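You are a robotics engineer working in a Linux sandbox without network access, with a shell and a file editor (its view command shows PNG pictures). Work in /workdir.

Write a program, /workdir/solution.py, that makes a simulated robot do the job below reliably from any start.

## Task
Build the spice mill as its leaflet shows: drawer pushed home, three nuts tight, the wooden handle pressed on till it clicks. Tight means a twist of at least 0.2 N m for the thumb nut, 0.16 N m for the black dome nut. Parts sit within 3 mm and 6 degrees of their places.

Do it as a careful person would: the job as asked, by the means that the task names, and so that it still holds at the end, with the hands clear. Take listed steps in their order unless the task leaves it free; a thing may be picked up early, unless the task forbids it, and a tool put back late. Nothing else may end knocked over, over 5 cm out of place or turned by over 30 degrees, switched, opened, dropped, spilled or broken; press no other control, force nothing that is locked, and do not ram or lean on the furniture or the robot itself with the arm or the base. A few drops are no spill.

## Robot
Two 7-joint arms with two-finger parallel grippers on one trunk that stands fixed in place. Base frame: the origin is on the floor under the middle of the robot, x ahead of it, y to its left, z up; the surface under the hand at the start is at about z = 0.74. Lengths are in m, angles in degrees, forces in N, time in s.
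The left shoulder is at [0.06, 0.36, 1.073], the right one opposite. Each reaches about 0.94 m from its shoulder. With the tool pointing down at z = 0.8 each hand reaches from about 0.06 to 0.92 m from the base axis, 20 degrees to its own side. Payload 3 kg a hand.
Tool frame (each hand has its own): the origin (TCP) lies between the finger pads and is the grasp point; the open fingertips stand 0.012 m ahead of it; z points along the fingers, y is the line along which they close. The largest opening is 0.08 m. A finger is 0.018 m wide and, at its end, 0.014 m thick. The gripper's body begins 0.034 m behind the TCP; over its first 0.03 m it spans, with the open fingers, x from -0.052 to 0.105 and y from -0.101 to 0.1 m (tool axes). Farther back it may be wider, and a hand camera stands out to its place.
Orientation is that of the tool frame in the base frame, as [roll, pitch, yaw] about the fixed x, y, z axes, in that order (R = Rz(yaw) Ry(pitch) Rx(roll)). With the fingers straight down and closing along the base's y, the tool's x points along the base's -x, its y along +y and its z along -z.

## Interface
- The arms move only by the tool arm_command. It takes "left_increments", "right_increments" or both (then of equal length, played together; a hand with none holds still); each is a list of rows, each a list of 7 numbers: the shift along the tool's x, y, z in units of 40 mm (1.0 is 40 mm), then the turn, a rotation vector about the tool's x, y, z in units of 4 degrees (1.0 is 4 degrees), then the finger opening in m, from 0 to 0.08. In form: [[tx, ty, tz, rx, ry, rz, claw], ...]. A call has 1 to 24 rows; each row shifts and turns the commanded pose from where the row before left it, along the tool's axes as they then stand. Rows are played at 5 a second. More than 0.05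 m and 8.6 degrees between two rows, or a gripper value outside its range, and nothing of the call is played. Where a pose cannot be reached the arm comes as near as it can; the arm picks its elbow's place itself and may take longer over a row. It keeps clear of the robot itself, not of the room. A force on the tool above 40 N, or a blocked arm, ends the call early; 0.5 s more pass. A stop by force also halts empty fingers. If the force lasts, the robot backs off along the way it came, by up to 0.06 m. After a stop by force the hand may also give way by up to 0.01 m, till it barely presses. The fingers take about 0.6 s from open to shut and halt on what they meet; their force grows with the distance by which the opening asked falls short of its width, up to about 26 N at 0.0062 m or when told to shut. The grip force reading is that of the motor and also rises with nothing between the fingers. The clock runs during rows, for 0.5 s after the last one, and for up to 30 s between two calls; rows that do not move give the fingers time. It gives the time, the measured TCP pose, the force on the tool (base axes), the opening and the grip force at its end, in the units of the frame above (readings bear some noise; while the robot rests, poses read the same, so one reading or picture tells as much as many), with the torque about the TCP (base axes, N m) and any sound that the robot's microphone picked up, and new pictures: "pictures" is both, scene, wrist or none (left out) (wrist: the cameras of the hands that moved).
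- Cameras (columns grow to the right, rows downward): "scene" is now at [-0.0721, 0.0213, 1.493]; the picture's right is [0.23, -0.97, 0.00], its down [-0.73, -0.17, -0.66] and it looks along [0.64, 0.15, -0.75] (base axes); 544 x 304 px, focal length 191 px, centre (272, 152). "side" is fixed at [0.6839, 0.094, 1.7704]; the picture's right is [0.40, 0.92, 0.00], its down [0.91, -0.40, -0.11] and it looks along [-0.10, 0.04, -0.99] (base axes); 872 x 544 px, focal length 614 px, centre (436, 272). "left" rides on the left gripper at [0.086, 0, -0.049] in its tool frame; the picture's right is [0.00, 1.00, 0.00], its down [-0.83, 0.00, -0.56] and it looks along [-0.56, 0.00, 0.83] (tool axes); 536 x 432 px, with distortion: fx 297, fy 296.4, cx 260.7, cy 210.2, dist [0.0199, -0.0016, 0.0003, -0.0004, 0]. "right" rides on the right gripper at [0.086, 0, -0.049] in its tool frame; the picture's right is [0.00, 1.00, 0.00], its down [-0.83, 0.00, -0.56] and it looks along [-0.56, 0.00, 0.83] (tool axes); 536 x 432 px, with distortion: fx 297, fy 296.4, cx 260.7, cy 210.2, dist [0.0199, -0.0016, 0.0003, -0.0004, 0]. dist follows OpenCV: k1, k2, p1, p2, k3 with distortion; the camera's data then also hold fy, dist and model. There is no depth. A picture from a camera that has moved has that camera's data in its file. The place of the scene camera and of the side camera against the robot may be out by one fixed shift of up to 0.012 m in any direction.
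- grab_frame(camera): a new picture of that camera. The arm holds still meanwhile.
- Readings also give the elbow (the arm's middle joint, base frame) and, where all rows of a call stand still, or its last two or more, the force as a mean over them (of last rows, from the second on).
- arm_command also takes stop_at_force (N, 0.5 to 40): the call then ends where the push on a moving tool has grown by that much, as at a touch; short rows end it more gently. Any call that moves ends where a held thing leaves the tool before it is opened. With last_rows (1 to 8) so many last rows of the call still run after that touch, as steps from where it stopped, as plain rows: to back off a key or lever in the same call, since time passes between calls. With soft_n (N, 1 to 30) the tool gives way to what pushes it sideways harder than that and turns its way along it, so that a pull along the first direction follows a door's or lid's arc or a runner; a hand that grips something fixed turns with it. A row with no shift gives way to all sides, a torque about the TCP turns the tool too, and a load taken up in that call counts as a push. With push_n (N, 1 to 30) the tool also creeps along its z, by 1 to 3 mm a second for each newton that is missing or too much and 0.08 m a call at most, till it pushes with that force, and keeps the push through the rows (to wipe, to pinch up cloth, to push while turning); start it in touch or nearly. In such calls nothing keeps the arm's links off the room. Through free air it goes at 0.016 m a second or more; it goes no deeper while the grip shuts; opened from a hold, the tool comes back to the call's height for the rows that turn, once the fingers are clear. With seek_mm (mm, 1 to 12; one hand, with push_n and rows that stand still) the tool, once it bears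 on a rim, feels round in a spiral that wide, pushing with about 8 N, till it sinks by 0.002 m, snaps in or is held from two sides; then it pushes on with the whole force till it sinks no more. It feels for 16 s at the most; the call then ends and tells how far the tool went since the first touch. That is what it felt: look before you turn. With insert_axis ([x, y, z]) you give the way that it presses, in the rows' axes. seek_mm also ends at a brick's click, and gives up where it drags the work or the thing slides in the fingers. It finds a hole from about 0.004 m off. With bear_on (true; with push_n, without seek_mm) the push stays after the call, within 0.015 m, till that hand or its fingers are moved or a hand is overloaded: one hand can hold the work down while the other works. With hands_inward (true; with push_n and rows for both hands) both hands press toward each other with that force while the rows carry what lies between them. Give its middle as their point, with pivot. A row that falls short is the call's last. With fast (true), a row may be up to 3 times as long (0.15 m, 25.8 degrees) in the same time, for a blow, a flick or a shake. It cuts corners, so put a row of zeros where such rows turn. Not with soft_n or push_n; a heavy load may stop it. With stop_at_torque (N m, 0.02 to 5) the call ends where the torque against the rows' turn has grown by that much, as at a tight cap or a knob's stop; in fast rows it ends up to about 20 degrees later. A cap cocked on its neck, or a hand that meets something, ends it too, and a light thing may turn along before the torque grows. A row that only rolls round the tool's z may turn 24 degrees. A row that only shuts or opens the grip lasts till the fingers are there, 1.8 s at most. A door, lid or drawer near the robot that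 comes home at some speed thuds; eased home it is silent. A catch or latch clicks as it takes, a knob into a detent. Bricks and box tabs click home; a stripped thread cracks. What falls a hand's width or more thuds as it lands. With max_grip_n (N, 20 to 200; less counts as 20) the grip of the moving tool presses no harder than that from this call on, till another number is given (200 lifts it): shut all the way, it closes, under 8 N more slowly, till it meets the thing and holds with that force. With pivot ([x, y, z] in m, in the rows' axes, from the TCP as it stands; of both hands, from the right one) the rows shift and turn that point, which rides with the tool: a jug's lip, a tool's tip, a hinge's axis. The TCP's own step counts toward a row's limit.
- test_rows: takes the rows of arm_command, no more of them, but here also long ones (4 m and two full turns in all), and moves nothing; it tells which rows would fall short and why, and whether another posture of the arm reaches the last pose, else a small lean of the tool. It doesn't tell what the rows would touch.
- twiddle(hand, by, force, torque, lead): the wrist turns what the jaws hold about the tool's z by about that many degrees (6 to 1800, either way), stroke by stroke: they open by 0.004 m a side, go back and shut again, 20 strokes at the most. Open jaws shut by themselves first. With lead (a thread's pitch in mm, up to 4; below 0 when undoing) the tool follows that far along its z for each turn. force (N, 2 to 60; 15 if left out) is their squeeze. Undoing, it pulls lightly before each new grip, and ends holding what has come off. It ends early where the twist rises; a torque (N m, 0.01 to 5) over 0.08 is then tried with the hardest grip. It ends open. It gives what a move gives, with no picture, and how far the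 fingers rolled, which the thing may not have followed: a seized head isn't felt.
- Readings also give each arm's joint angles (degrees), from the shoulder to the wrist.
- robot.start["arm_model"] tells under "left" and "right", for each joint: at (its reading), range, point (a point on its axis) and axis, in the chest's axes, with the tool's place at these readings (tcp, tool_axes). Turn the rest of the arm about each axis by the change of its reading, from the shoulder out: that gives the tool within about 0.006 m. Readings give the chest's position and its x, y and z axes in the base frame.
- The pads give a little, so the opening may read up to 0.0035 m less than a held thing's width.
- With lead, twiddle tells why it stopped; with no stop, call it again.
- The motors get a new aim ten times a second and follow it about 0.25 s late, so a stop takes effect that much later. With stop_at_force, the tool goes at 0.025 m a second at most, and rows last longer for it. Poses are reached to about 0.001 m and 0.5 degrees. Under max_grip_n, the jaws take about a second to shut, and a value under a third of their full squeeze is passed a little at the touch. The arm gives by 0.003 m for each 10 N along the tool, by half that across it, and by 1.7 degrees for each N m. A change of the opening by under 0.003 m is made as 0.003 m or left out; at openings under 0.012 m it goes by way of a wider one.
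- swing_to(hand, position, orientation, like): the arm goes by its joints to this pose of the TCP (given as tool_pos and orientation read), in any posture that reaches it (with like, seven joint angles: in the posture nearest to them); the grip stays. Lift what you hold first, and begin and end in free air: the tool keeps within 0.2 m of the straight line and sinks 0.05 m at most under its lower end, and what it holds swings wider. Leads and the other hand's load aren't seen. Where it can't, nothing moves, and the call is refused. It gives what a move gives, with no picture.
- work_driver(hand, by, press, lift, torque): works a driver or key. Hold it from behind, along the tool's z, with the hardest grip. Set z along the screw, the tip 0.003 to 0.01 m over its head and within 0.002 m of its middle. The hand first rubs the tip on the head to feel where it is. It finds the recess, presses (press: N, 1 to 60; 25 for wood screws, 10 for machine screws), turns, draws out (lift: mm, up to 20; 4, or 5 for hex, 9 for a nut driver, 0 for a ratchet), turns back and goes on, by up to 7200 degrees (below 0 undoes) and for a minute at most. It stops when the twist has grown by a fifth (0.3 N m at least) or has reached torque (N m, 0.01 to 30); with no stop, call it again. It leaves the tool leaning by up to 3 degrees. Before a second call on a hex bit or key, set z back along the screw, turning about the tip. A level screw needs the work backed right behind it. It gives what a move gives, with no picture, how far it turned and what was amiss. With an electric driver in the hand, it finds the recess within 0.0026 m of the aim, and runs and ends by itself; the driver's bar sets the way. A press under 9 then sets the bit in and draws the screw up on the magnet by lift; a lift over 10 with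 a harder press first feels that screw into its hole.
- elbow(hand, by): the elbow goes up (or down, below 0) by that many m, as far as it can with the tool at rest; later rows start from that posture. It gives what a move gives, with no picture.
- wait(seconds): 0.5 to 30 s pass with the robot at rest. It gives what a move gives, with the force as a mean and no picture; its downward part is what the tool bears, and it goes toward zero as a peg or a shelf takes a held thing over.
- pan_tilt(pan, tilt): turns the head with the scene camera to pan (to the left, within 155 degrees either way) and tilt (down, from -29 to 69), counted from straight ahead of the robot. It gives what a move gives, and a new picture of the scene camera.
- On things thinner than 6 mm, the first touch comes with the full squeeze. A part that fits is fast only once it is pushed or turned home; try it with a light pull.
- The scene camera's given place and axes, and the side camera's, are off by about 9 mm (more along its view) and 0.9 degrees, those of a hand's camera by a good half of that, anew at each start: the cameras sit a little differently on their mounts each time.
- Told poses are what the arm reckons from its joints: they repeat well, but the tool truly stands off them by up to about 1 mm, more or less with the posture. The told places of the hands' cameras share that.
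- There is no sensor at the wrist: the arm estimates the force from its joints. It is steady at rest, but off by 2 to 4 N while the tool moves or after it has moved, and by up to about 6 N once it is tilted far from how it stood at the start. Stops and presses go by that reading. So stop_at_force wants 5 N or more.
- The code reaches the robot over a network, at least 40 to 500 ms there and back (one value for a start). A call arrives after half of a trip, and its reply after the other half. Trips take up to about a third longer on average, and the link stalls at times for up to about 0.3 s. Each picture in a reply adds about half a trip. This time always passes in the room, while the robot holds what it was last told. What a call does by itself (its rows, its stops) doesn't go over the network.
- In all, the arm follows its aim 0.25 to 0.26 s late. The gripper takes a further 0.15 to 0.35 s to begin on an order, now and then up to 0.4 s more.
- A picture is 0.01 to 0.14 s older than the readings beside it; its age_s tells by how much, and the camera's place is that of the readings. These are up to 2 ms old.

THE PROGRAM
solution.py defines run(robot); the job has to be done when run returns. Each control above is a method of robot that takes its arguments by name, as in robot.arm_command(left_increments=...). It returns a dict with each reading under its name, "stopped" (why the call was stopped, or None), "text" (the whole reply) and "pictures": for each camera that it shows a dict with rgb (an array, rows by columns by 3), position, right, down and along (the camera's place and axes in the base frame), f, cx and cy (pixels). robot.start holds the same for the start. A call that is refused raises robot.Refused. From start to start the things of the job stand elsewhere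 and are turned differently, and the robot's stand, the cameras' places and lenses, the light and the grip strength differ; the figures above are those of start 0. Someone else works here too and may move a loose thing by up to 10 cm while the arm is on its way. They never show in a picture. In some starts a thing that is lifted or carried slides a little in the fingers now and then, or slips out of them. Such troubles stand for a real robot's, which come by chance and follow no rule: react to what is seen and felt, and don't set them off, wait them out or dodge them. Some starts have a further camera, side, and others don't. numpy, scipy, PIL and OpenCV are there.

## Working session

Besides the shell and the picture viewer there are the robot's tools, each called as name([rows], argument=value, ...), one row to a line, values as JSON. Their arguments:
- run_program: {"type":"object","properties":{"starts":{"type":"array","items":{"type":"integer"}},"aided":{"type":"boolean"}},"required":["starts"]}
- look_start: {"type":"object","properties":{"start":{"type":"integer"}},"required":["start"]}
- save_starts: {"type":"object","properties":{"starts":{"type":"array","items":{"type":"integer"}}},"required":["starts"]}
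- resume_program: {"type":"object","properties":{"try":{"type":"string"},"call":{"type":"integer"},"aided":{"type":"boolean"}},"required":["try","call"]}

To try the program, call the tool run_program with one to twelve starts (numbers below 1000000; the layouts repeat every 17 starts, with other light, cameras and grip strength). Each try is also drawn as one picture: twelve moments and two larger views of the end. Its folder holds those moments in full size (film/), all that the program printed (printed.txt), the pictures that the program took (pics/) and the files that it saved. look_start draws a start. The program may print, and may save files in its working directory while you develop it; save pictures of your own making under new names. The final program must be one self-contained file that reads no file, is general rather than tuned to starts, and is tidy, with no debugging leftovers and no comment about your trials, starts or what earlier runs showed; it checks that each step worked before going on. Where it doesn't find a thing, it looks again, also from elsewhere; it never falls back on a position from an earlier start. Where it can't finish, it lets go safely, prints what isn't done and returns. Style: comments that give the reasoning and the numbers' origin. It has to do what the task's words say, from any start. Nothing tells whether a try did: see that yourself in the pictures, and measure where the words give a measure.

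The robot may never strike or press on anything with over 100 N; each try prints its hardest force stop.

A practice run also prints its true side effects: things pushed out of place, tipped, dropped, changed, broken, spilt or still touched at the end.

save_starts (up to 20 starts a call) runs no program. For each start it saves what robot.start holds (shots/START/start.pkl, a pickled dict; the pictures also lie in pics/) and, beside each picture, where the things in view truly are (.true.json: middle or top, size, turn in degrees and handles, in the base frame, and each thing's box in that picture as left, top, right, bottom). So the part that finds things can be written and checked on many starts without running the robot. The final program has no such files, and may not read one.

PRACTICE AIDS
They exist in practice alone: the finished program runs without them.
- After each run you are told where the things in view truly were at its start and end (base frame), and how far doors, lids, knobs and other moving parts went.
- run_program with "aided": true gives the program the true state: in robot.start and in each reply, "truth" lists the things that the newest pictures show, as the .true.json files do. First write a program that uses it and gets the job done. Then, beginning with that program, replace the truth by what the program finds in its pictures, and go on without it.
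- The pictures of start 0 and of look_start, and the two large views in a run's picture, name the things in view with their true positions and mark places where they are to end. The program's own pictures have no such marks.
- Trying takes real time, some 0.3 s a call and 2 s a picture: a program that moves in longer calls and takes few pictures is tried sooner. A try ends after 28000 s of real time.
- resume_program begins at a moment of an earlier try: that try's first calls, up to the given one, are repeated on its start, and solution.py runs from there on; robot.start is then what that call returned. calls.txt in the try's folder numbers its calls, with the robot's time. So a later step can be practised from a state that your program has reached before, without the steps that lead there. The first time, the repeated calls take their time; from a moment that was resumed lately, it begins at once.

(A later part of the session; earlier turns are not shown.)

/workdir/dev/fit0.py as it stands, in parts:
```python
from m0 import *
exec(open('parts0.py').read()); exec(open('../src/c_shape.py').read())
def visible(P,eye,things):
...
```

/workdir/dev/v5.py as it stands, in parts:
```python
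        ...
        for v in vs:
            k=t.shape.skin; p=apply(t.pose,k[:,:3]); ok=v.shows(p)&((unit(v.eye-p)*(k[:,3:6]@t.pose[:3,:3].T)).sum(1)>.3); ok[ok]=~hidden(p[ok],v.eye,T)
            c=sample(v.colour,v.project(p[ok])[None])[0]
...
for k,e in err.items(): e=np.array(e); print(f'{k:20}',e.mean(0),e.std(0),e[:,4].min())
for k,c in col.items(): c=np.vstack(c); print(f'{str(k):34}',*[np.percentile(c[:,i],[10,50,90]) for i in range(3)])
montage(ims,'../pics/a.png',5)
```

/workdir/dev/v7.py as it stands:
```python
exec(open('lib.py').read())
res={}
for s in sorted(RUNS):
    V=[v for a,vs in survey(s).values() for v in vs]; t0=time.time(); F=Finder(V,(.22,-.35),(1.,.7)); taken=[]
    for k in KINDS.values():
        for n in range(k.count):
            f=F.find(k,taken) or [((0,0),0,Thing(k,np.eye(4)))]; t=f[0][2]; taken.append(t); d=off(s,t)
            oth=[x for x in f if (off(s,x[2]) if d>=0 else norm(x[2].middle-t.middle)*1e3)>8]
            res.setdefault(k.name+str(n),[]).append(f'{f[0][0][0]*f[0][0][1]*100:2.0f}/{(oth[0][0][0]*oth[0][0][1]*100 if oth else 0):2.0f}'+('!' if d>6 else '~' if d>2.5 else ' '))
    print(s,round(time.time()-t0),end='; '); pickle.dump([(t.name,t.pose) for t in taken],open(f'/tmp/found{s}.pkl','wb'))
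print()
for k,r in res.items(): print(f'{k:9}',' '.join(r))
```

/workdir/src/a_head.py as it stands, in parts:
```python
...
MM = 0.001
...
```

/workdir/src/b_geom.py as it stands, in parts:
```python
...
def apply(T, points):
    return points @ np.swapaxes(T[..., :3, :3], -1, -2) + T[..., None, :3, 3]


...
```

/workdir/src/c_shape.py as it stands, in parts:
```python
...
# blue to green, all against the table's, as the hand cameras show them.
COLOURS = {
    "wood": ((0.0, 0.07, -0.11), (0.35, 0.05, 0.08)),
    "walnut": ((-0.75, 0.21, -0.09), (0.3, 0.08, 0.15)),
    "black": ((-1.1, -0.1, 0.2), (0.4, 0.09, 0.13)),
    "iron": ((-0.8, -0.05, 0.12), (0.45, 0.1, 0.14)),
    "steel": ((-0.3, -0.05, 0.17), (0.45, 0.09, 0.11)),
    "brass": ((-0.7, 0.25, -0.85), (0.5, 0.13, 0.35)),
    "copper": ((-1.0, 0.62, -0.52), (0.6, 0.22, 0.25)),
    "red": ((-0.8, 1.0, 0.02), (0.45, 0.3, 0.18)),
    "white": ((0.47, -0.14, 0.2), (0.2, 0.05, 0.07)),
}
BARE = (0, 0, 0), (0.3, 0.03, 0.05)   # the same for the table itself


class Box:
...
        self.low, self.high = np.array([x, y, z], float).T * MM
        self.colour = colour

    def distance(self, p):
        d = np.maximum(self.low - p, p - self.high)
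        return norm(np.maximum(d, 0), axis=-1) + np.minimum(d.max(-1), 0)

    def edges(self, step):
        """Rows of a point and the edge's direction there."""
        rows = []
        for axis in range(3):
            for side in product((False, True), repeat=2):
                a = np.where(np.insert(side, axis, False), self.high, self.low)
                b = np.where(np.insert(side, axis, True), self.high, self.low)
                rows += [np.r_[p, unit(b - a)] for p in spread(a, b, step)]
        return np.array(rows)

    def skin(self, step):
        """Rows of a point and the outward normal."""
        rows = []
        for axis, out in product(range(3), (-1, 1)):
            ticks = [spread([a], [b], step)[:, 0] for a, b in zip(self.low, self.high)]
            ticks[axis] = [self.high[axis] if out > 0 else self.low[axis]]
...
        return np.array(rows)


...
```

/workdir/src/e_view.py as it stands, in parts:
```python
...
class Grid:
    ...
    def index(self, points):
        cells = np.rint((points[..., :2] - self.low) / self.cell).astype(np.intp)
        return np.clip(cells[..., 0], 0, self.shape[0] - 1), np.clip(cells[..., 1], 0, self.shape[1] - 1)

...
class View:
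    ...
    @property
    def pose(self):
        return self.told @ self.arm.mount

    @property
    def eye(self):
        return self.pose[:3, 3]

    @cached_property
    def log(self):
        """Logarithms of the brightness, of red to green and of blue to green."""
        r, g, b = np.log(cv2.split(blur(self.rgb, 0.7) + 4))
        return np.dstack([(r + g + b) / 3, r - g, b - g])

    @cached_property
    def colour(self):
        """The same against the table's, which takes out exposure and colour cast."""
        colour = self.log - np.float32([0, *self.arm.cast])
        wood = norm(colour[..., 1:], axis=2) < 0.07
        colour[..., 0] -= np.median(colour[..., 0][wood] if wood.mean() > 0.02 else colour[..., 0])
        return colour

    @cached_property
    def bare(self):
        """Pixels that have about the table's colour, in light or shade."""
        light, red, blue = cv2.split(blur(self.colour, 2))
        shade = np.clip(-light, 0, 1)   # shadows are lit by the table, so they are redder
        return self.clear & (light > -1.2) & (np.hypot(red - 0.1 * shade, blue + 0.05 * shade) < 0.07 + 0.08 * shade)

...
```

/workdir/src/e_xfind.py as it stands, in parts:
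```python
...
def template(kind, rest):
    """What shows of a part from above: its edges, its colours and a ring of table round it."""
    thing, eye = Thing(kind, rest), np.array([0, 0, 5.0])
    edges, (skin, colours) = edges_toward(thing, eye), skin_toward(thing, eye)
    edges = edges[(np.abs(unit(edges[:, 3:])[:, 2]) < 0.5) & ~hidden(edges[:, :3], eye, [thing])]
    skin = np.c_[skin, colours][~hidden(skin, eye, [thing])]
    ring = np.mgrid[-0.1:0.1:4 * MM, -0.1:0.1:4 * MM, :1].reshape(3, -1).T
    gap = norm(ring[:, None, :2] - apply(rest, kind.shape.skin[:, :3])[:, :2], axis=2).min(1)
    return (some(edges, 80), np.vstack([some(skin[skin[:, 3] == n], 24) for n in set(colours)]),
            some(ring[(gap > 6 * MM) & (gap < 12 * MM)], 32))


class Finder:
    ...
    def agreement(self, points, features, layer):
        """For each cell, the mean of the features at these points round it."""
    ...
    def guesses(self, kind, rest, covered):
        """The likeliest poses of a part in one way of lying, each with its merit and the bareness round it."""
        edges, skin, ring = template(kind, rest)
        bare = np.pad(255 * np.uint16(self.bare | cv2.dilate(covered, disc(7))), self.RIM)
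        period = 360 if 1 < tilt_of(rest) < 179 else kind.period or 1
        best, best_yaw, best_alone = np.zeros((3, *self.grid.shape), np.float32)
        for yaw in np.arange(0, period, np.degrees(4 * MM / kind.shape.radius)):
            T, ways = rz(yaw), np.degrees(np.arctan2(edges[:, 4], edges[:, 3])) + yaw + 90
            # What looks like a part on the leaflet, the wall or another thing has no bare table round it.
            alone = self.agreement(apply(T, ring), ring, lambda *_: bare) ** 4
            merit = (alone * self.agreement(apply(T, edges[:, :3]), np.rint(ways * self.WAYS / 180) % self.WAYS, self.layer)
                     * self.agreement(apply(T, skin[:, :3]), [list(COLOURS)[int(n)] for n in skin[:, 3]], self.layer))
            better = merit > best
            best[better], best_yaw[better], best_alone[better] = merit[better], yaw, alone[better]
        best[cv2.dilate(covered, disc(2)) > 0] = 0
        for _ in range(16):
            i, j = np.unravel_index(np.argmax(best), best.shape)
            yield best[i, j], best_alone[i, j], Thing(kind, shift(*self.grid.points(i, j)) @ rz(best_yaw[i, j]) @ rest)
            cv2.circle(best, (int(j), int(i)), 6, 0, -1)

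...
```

View /workdir/pics/a.png

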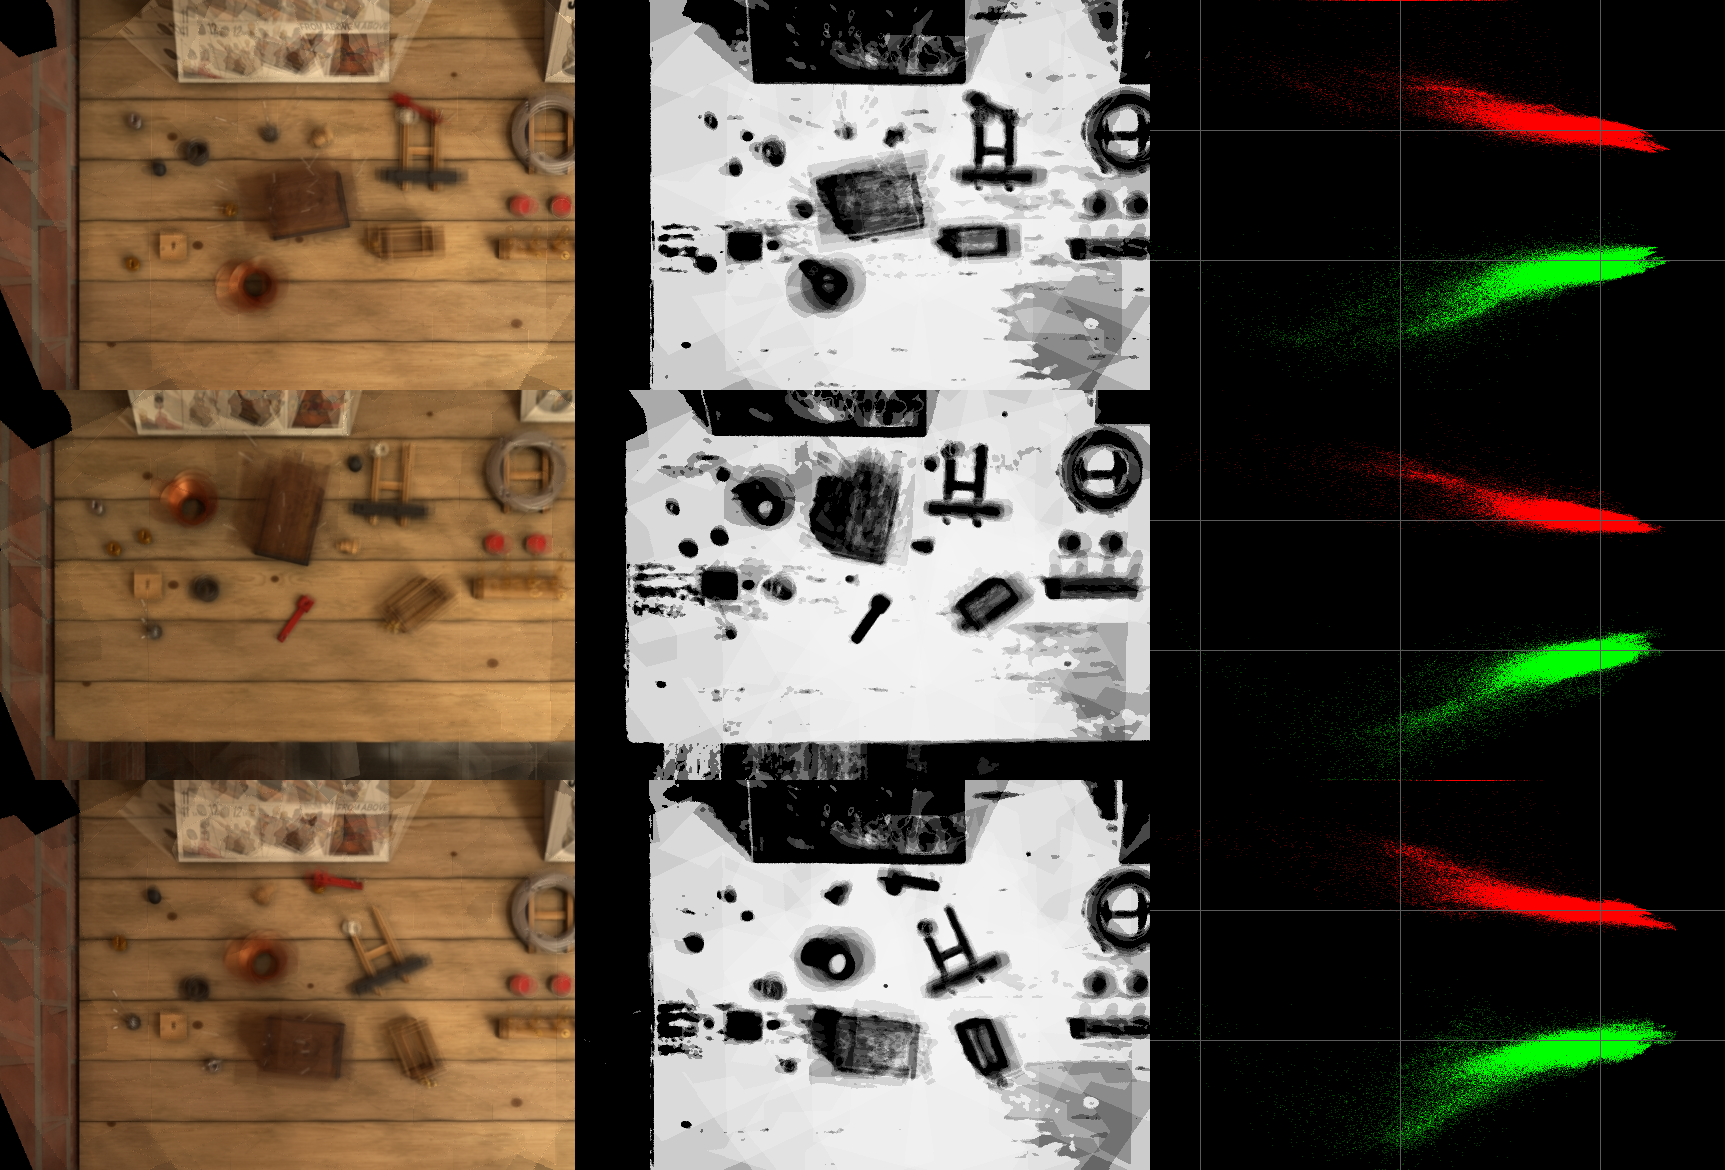

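```bash
cd /workdir; python - <<'E'
s=open('src/e_view.py').read()
s=s.replace('''else colour[..., 0])
        return colour
''','''else colour[..., 0])
        # Shade is lit by the table, so it is the warmer the darker it is.
        return colour + colour[..., :1] * np.float32([0, 0.14, -0.17])
''').replace("which takes out exposure and colour cast","which takes out exposure, colour cast and shade")
old=s[s.index("        shade = np.clip(-light"):s.index("    @cached_property\n    def ridges")]
s=s.replace(old,'''        return self.clear & (light > -1.5) & (np.hypot(red, 0.6 * blue) < 0.055 + 0.06 * np.clip(-light, 0, 1))

''')
open('src/e_view.py','w').write(s)
E
cd dev; sed -i "s/k=t.shape.skin; p=/k=t.shape.skin; k=k[k[:,6]<9]; p=/; s/^for k,e in err.*//; s/\[10,50,90\]/[16,50,84]/" v5.py; python v5.py
```

```text
1.1133511066436768
('mill case', 'walnut')            [-0.99 -0.74 -0.52] [0.05 0.1  0.14] [-0.05  0.04  0.13]
('mill case', 'black')             [-1.78 -1.22 -0.86] [-0.28 -0.2  -0.07] [0.15 0.34 0.46]
('mill case', 'steel')             [-1.03 -0.54  0.06] [-0.12 -0.06  0.03] [0.06 0.2  0.26]
('mill drawer', 'wood')            [-0.55 -0.12  0.11] [0.03 0.05 0.08] [-0.15 -0.08 -0.05]
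('mill drawer', 'walnut')          [-1.07 -0.73 -0.54] [0.03 0.09 0.13] [-0.09 -0.    0.11]
('mill drawer', 'brass')           [-1.44 -0.9  -0.18] [0.02 0.1  0.15] [-0.85 -0.58 -0.32]
('grinding ring', 'iron')          [-1.59 -0.86 -0.43] [-0.18 -0.14 -0.08] [0.11 0.23 0.32]
('mill spindle', 'iron')           [-0.93 -0.69 -0.33] [-0.18 -0.13 -0.08] [0.08 0.19 0.28]
('mill spindle', 'steel')          [-0.45 -0.27 -0.04] [-0.11 -0.07 -0.04] [0.06 0.14 0.2 ]
('copper hopper', 'copper')        [-1.51 -1.08 -0.57] [0.29 0.43 0.63] [-0.51 -0.33 -0.17]
('bridge bar', 'black')            [-1.06 -0.92 -0.72] [-0.26 -0.24 -0.2 ] [0.31 0.39 0.42]
('nylon washer', 'white')          [0.23 0.47 0.54] [-0.1  -0.08 -0.07] [0.11 0.12 0.14]
('steel collar', 'steel')          [-0.4  -0.24  0.09] [-0.11 -0.06 -0.01] [0.18 0.22 0.25]
('thumb nut', 'brass')             [-0.99 -0.8  -0.52] [0.05 0.14 0.19] [-0.93 -0.68 -0.41]
('black dome nut', 'black')        [-1.4  -1.04 -0.69] [-0.27 -0.22 -0.13] [0.16 0.34 0.41]
('mill parts rest', 'wood')        [-0.66 -0.02  0.17] [0.02 0.06 0.09] [-0.16 -0.09 -0.04]
('spindle holder', 'wood')         [-0.16  0.02  0.18] [0.05 0.08 0.11] [-0.18 -0.14 -0.11]
('red crank', 'steel')             [-0.85 -0.26  0.15] [-0.07  0.02  0.43] [0.14 0.2  0.25]
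('red crank', 'red')               [-1.09 -0.84 -0.61] [0.55 0.84 1.02] [0.06 0.16 0.25]
```

```bash
cd /workdir; python - <<'E'
s=open('src/c_shape.py').read()
old=s[s.index('COLOURS = {'):s.index('class Box:')]
s=s.replace(old,'''COLOURS = {
    "wood": ((-0.1, 0.06, -0.1), (0.45, 0.035, 0.06)),
    "walnut": ((-0.75, 0.1, 0.03), (0.3, 0.05, 0.1)),
    "black": ((-1.05, -0.22, 0.36), (0.4, 0.07, 0.11)),
    "iron": ((-0.85, -0.14, 0.22), (0.5, 0.06, 0.11)),
    "steel": ((-0.3, -0.07, 0.19), (0.4, 0.06, 0.08)),
    "brass": ((-0.75, 0.12, -0.68), (0.5, 0.09, 0.28)),
    "copper": ((-1.0, 0.45, -0.33), (0.6, 0.18, 0.2)),
    "red": ((-0.8, 0.85, 0.16), (0.4, 0.28, 0.14)),
    "white": ((0.45, -0.08, 0.12), (0.2, 0.04, 0.06)),
}
BARE = (-0.2, 0, 0), (0.5, 0.025, 0.045)   # the same for the table itself


''')
open('src/c_shape.py','w').write(s)
E
cd dev; python v7.py
```

```text
0 15; 2 16; 3 15; 7 15; 9 14; 10 15; 11 14; 14 17; 15 16; 16 18; 
case0     36/ 0  25/ 8  28/ 7  26/ 9  35/ 0  36/12  33/ 0  17/ 6  38/ 0  25/ 8 
hopper0   48/ 0   7/ 4  15/ 4  13/ 0  22/ 0  24/ 0  13/ 4   9/ 6  55/ 0  63/ 0 
drawer0   51/15  41/15  44/13  44/21~ 54/20  37/18  40/14  41/16  45/16  32/14 
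bar0      32/32! 45/41  52/42  34/34! 56/40  51/39  37/37! 36/36! 67/41  55/34 
crank0    37/11  49/14  32/13  54/ 0  27/13  32/16  51/ 0  48/18  29/23~ 49/28~
washer0   58/ 0  65/ 0  40/21  45/ 0  58/ 0  71/ 0  52/ 0  56/ 0  71/ 0  52/ 0 
ring0     32/ 0  30/ 0  32/ 0  34/ 0  30/ 0  23/ 0  36/ 0  19/ 7  35/12  30/ 0 
nut0      66/ 0  77/ 0  54/ 0  54/ 0  45/ 0  73/ 0  41/14  45/ 0  51/ 0  56/ 0 
nut1      65/ 0  42/ 0  31/10~ 53/ 0  40/ 0  64/ 0  28/14  38/14  11/11! 11/11!
spindle0  32/ 0  31/ 9  30/ 4~ 32/ 3  30/ 5  26/ 6~ 36/ 0  35/ 4  28/ 7  28/11 
dome0     54/ 0  31/ 0  46/ 0  60/12  61/ 0  54/ 0  42/ 7  61/ 0  54/ 0  66/ 0 
collar0   26/11~ 29/ 0  61/ 0  34/13  45/ 0  43/ 0  65/ 0  46/ 0  72/ 0  69/ 0 
rest0     15/15! 36/20  40/24  18/ 0  36/25  41/24  19/19! 19/19! 41/23  36/23 
holder0   56/21  40/17  26/12  33/17  54/23  31/12  35/12  60/26  57/21  58/ 0 
handle0   44/16  38/18  48/16  55/16  42/14  37/23  50/19  44/17  15/15! 15/15!
```

```bash
cd /workdir; python - <<'E'
s=open('src/e_xfind.py').read()
s=s.replace("alone = self.agreement(apply(T, ring), ring, lambda *_: bare) ** 4","alone = np.clip(3 * self.agreement(apply(T, ring), ring, lambda *_: bare) - 1.25, 0.1, 1)")
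s=s.replace("(gap > 6 * MM) & (gap < 12 * MM)","(gap > 7 * MM) & (gap < 16 * MM)")
open('src/e_xfind.py','w').write(s)
E
cd dev; sed -i "s/taken.append(t); d=off/taken+=[t]*int(f[0][0][0]>.2); d=off/" v7.py; python v7.py
```

```text
0 20; 2 21; 3 18; 7 16; 9 17; 10 15; 11 16; 14 17; 15 18; 16 17; 
case0     41/10  38/13  32/13  33/11  40/12  36/ 0  37/12  33/ 9  38/13  37/11 
hopper0   62/ 0  50/ 0  56/ 0  57/ 0  59/ 0  55/ 0  58/ 0  61/ 0  62/ 0  63/ 0 
drawer0   51/16  41/15  44/13  44/19~ 54/20  38/18  40/15  41/18  45/18  32/14 
bar0      65/47  67/45  67/48  55/39  64/47  66/42  68/46  70/50  67/47  63/43 
crank0    44/14  49/22  41/17  54/25  46/23  44/18  53/25  48/25  46/22  53/27 
washer0   75/ 0  74/ 0  69/31  67/ 0  75/ 0  81/ 0  77/ 0  73/ 0  80/ 0  77/ 0 
ring0     54/ 0  52/ 0  54/ 0  57/ 0  51/ 0  45/ 0  55/ 0  52/ 0  60/ 0  52/ 0 
nut0      66/ 0  77/ 0  61/ 0  61/ 0  60/ 0  73/ 0  61/ 0  66/ 0  58/ 0  73/ 0 
nut1      65/ 0  63/ 0  34/14  61/ 0  58/ 0  64/ 0  48/ 0  63/ 0  16/16! 13/13!
spindle0  32/17  31/12  30/11~ 32/15  28/14  26/16~ 36/18  35/15  28/13  28/13 
dome0     62/ 0  53/ 0  60/ 0  60/12  61/ 0  54/ 0  72/ 0  61/ 0  61/ 0  66/ 0 
collar0   40/14~ 37/22  61/ 0  35/12~ 45/ 0  43/25  65/ 0  53/ 0  72/ 0  69/ 0 
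rest0     44/34  36/25  40/27  37/26  36/24  42/31  40/28  36/32  41/29  36/26 
holder0   56/23  52/19  44/23  49/23  54/23  46/24  52/23  60/26  57/27  58/ 0 
handle0   44/12  38/18  48/18  55/14  42/17  37/19  50/16  44/19  40/19  45/ 0 
```

```bash
cd /workdir && wc -l src/*.py dev/*.py && cat src/a_head.py src/b_geom.py src/c_shape.py
```

```text
    24 src/a_head.py
    86 src/b_geom.py
   167 src/c_shape.py
    70 src/d_parts.py
   142 src/e_view.py
   122 src/e_wfit.py
   119 src/e_xfind.py
   165 src/f_arm.py
    46 dev/base0.py
    64 dev/cal.py
    43 dev/fit0.py
    53 dev/h1.py
     4 dev/head0.py
    20 dev/k.py
    70 dev/kin0.py
    40 dev/lib.py
    21 dev/m0.py
    25 dev/m1.py
    11 dev/m2.py
     9 dev/m3.py
     4 dev/parts0.py
    20 dev/plot.py
    40 dev/t1.py
    12 dev/t10.py
    11 dev/t11.py
    10 dev/t12.py
    18 dev/t13.py
    10 dev/t14.py
    13 dev/t15.py
    14 dev/t16.py
    19 dev/t2.py
    26 dev/t3.py
    13 dev/t4.py
    33 dev/t5.py
    21 dev/t6.py
    10 dev/t7.py
    17 dev/t8.py
    18 dev/t9.py
    23 dev/u.py
     7 dev/v1.py
    29 dev/v10.py
     3 dev/v11.py
    11 dev/v12.py
    14 dev/v13.py
    31 dev/v2.py
    19 dev/v3.py
    12 dev/v4.py
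    20 dev/v5.py
    13 dev/v6.py
    12 dev/v7.py
    10 dev/v8.py
    13 dev/v9.py
  1827 total
"""Builds the spice mill in the twelve steps of its leaflet.

The hand cameras survey the table, which calibrates them, shows the parts and
gives a map of all else that stands there.  Each part is then looked at from
close by, gripped, measured in the fingers, lowered onto the mill by feel and
looked at again.  A step that fails is begun anew from a fresh look.
"""
from functools import cached_property, lru_cache
from itertools import combinations, product

import cv2
import numpy as np
from numpy.linalg import inv, norm
from scipy.optimize import least_squares
from scipy.spatial.transform import Rotation

MM = 0.001
TABLE = 0.74   # as the task gives it; the survey measures it anew


class Trouble(Exception):
    """A step went otherwise than planned."""


# ---------------------------------------------------------------------------
# Poses are 4 x 4 matrices; lengths are in m and angles in degrees.
# ---------------------------------------------------------------------------

def turn(axis, angle):
    """Rotation about the axis 0, 1 or 2; an array of angles gives a stack."""
    a = np.radians(angle)
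    i, j = (axis + 1) % 3, (axis + 2) % 3
    T = np.tile(np.eye(4), np.shape(a) + (1, 1))
    T[..., i, i] = T[..., j, j] = np.cos(a)
    T[..., j, i] = np.sin(a)
    T[..., i, j] = -np.sin(a)
    return T


def rx(angle):
    return turn(0, angle)


def ry(angle):
    return turn(1, angle)


def rz(angle):
    return turn(2, angle)


def shift(x=0.0, y=0.0, z=0.0):
    T = np.eye(4)
    T[:3, 3] = x, y, z
    return T


def mm(x=0.0, y=0.0, z=0.0):
    return shift(x * MM, y * MM, z * MM)


def pose(position, rotation):
    T = shift(*position)
    T[:3, :3] = rotation
    return T


def twist(v):
    """The pose of a shift v[:3] with a rotation vector v[3:] (radians)."""
    T = np.tile(np.eye(4), v.shape[:-1] + (1, 1))
    T[..., :3, :3], T[..., :3, 3] = Rotation.from_rotvec(v[..., 3:]).as_matrix(), v[..., :3]
    return T


def apply(T, points):
    return points @ np.swapaxes(T[..., :3, :3], -1, -2) + T[..., None, :3, 3]


def rotvec(T):
    return Rotation.from_matrix(T[:3, :3]).as_rotvec()


def angle_of(T):
    return np.degrees(norm(rotvec(T)))


def yaw_of(T):
    return np.degrees(np.arctan2(T[1, 0], T[0, 0]))


def tilt_of(T):
    return np.degrees(np.arccos(np.clip(T[2, 2], -1, 1)))


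def wrap(angle, period=360):
    return (angle + period / 2) % period - period / 2


def unit(v):
    return v / np.maximum(norm(v, axis=-1, keepdims=True), 1e-12)


def between(A, B, share):
    """The pose part of the way from A to B, straight and turning evenly."""
    T = A @ twist(np.r_[0, 0, 0, share * rotvec(inv(A) @ B)])
    T[:3, 3] = A[:3, 3] + share * (B[:3, 3] - A[:3, 3])
    return T


DOWN = ry(180)   # fingers down, closing along y, camera on the robot's side
# ---------------------------------------------------------------------------
# Shapes.  They are written in mm and serve both for finding a thing in a
# picture (edges, colours) and for keeping clear of it (distances).
# ---------------------------------------------------------------------------

def spread(a, b, step):
    """Evenly spaced points along the line from a to b."""
    n = max(1, int(round(norm(np.subtract(b, a)) / step)))
    return a + np.multiply.outer((np.arange(n) + 0.5) / n, np.subtract(b, a))


# Mean and spread of each material's log brightness, log red to green and log
# blue to green, all against the table's, as the hand cameras show them.
COLOURS = {
    "wood": ((-0.1, 0.06, -0.1), (0.45, 0.035, 0.06)),
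    "walnut": ((-0.75, 0.1, 0.03), (0.3, 0.05, 0.1)),
    "black": ((-1.05, -0.22, 0.36), (0.4, 0.07, 0.11)),
    "iron": ((-0.85, -0.14, 0.22), (0.5, 0.06, 0.11)),
    "steel": ((-0.3, -0.07, 0.19), (0.4, 0.06, 0.08)),
    "brass": ((-0.75, 0.12, -0.68), (0.5, 0.09, 0.28)),
    "copper": ((-1.0, 0.45, -0.33), (0.6, 0.18, 0.2)),
    "red": ((-0.8, 0.85, 0.16), (0.4, 0.28, 0.14)),
    "white": ((0.45, -0.08, 0.12), (0.2, 0.04, 0.06)),
}
BARE = (-0.2, 0, 0), (0.5, 0.025, 0.045)   # the same for the table itself


class Box:
    def __init__(self, x, y, z, colour="black"):
        self.low, self.high = np.array([x, y, z], float).T * MM
        self.colour = colour

    def distance(self, p):
        d = np.maximum(self.low - p, p - self.high)
        return norm(np.maximum(d, 0), axis=-1) + np.minimum(d.max(-1), 0)

    def edges(self, step):
        """Rows of a point and the edge's direction there."""
        rows = []
        for axis in range(3):
            for side in product((False, True), repeat=2):
                a = np.where(np.insert(side, axis, False), self.high, self.low)
                b = np.where(np.insert(side, axis, True), self.high, self.low)
                rows += [np.r_[p, unit(b - a)] for p in spread(a, b, step)]
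        return np.array(rows)

    def skin(self, step):
        """Rows of a point and the outward normal."""
        rows = []
        for axis, out in product(range(3), (-1, 1)):
            ticks = [spread([a], [b], step)[:, 0] for a, b in zip(self.low, self.high)]
            ticks[axis] = [self.high[axis] if out > 0 else self.low[axis]]
            rows += [np.r_[p, out * np.eye(3)[axis]] for p in product(*ticks)]
        return np.array(rows)


class Lathe:
    """A closed (radius, height) outline, counter-clockwise, turned about z."""

    def __init__(self, outline, colour=None, at=np.eye(4)):
        self.corners = np.array(outline, float) * MM
        self.sides = np.roll(self.corners, -1, 0) - self.corners
        self.normals = unit(np.c_[self.sides[:, 1], np.zeros(len(outline)), -self.sides[:, 0]])
        self.sharp = (self.normals * np.roll(self.normals, 1, 0)).sum(1) < np.cos(np.radians(34))
        self.colour, self.at = colour, at
        r, z = self.corners[:, 0].max(), self.corners[:, 1]
        hull = apply(at, np.array(list(product((-r, r), (-r, r), (z.min(), z.max())))))
        self.low, self.high = hull.min(0), hull.max(0)

    def distance(self, p):
        p = (p - self.at[:3, 3]) @ self.at[:3, :3]
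        r, z = np.hypot(p[..., 0], p[..., 1]), p[..., 2]
        nearest, inside = np.full(r.shape, np.inf), np.zeros(r.shape, bool)
        for (r0, z0), (dr, dz) in zip(self.corners, self.sides):
            if r0 == 0 and dr == 0:
                continue
            t = np.clip(((r - r0) * dr + (z - z0) * dz) / (dr * dr + dz * dz), 0, 1)
            nearest = np.minimum(nearest, np.hypot(r - r0 - t * dr, z - z0 - t * dz))
            if dz:
                inside ^= ((z > z0) != (z > z0 + dz)) & (r < r0 + (z - z0) * dr / dz)
        return np.where(inside, -nearest, nearest)

    def ring(self, r, z, direction, count):
        R = (self.at @ rz((np.arange(count) + 0.5) * 360 / count))[:, :3]
        return np.c_[R @ [r, 0, z, 1], R @ np.r_[direction, 0]]

    def edges(self, step):
        return np.vstack([self.ring(r, z, [0, 1, 0], max(16, int(2 * np.pi * r / step)))
                          for r, z in self.corners[self.sharp] if r > 0])

    def bands(self, step):
        """Radius, height and outward normal along the outline."""
        return [(r, z, normal) for corner, side, normal in zip(self.corners, self.sides, self.normals)
                for r, z in spread(corner, corner + side, step) if r > 0]

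    def skin(self, step):
        return np.vstack([self.ring(r, z, normal, max(4, int(2 * np.pi * r / step))) for r, z, normal in self.bands(step)])

    def curved(self, step):
        """The skin every 6 degrees, both round the axis and across the soft corners."""
        soft = [(*self.corners[k], unit(normal)) for k in np.flatnonzero(~self.sharp)
                for normal in spread(self.normals[k - 1], self.normals[k], np.radians(6))]
        return np.vstack([self.ring(r, z, normal, 60) for r, z, normal in self.bands(step) + soft if abs(normal[2]) < 0.99])


def rod(radius, z0, z1, colour=None, at=np.eye(4)):
    return Lathe([(0, z0), (radius, z0), (radius, z1), (0, z1)], colour, at)


def tube(bore, radius, z0, z1, colour):
    return Lathe([(bore, z0), (radius, z0), (radius, z1), (bore, z1)], colour)


class Shape:
    """Solids less cuts, with sample points on the edges and on the skin."""

    def __init__(self, solids, cuts=(), step=2):
        self.solids, self.cuts, self.step = solids, cuts, step * MM
        self.matt = [s for s in solids if s.colour]   # a mirror has no colour, and its edges do not show
        self.low = np.min([s.low for s in solids], 0)
        self.high = np.max([s.high for s in solids], 0)
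        self.middle, self.radius = (self.low + self.high) / 2, norm(self.high - self.low) / 2

    def distance(self, p, within=0.03):
        """Signed distance of points; all that is farther reads as `within`."""
        d = np.full(p.shape[:-1], within)
        for solid in self.solids:
            near = ((p > solid.low - within) & (p < solid.high + within)).all(-1)
            if near.any():
                d[near] = np.minimum(d[near], solid.distance(p[near]))
        for cut in self.cuts:
            near = ((p > cut.low) & (p < cut.high)).all(-1)
            if near.any():
                d[near] = np.maximum(d[near], -cut.distance(p[near]))
        return d

    @cached_property
    def edges(self):
        """Of the eight points round a real edge, an odd number of pairs is solid."""
        rows = np.vstack([s.edges(self.step) for s in [*self.matt, *self.cuts]])
        u = unit(np.cross(rows[:, 3:], [0.31, 0.53, 0.79]))
        v = np.cross(rows[:, 3:], u)
        a = np.radians(np.arange(0, 360, 7.5))[:, None, None]
        solid = (self.distance(rows[:, :3] + 0.2 * MM * (np.cos(a) * u + np.sin(a) * v), MM) < 0).mean(0)
        return rows[(solid > 0.05) & (solid < 0.95) & (np.abs(solid - 0.5) > 0.06)]

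    def exposed(self, rows):
        out = 0.2 * MM * rows[:, 3:6]
        return (self.distance(rows[:, :3] + out, MM) > 0) & (self.distance(rows[:, :3] - out, MM) < 0)

    @cached_property
    def curved(self):
        """Points and normals all round the curved faces, for their outlines."""
        rows = np.vstack([s.curved(self.step) for s in self.matt if isinstance(s, Lathe)] + [np.zeros((0, 6))])
        return rows[self.exposed(rows)]

    @cached_property
    def skin(self):
        """Rows of a point, its normal and the number of its colour."""
        rows = np.vstack([np.insert(s.skin(2 * self.step), 6, [*COLOURS, None].index(s.colour), 1) for s in self.solids])
        return rows[self.exposed(rows)]

    @cached_property
    def dust(self):
        """Points that lie thick enough on the solids to leave no cell of a map out."""
        rows = np.vstack([s.skin(1.3 * MM) for s in self.solids])
        return np.vstack([rows[self.distance(rows[:, :3], MM) < 0.1 * MM, :3], self.edges[:, :3]])
```

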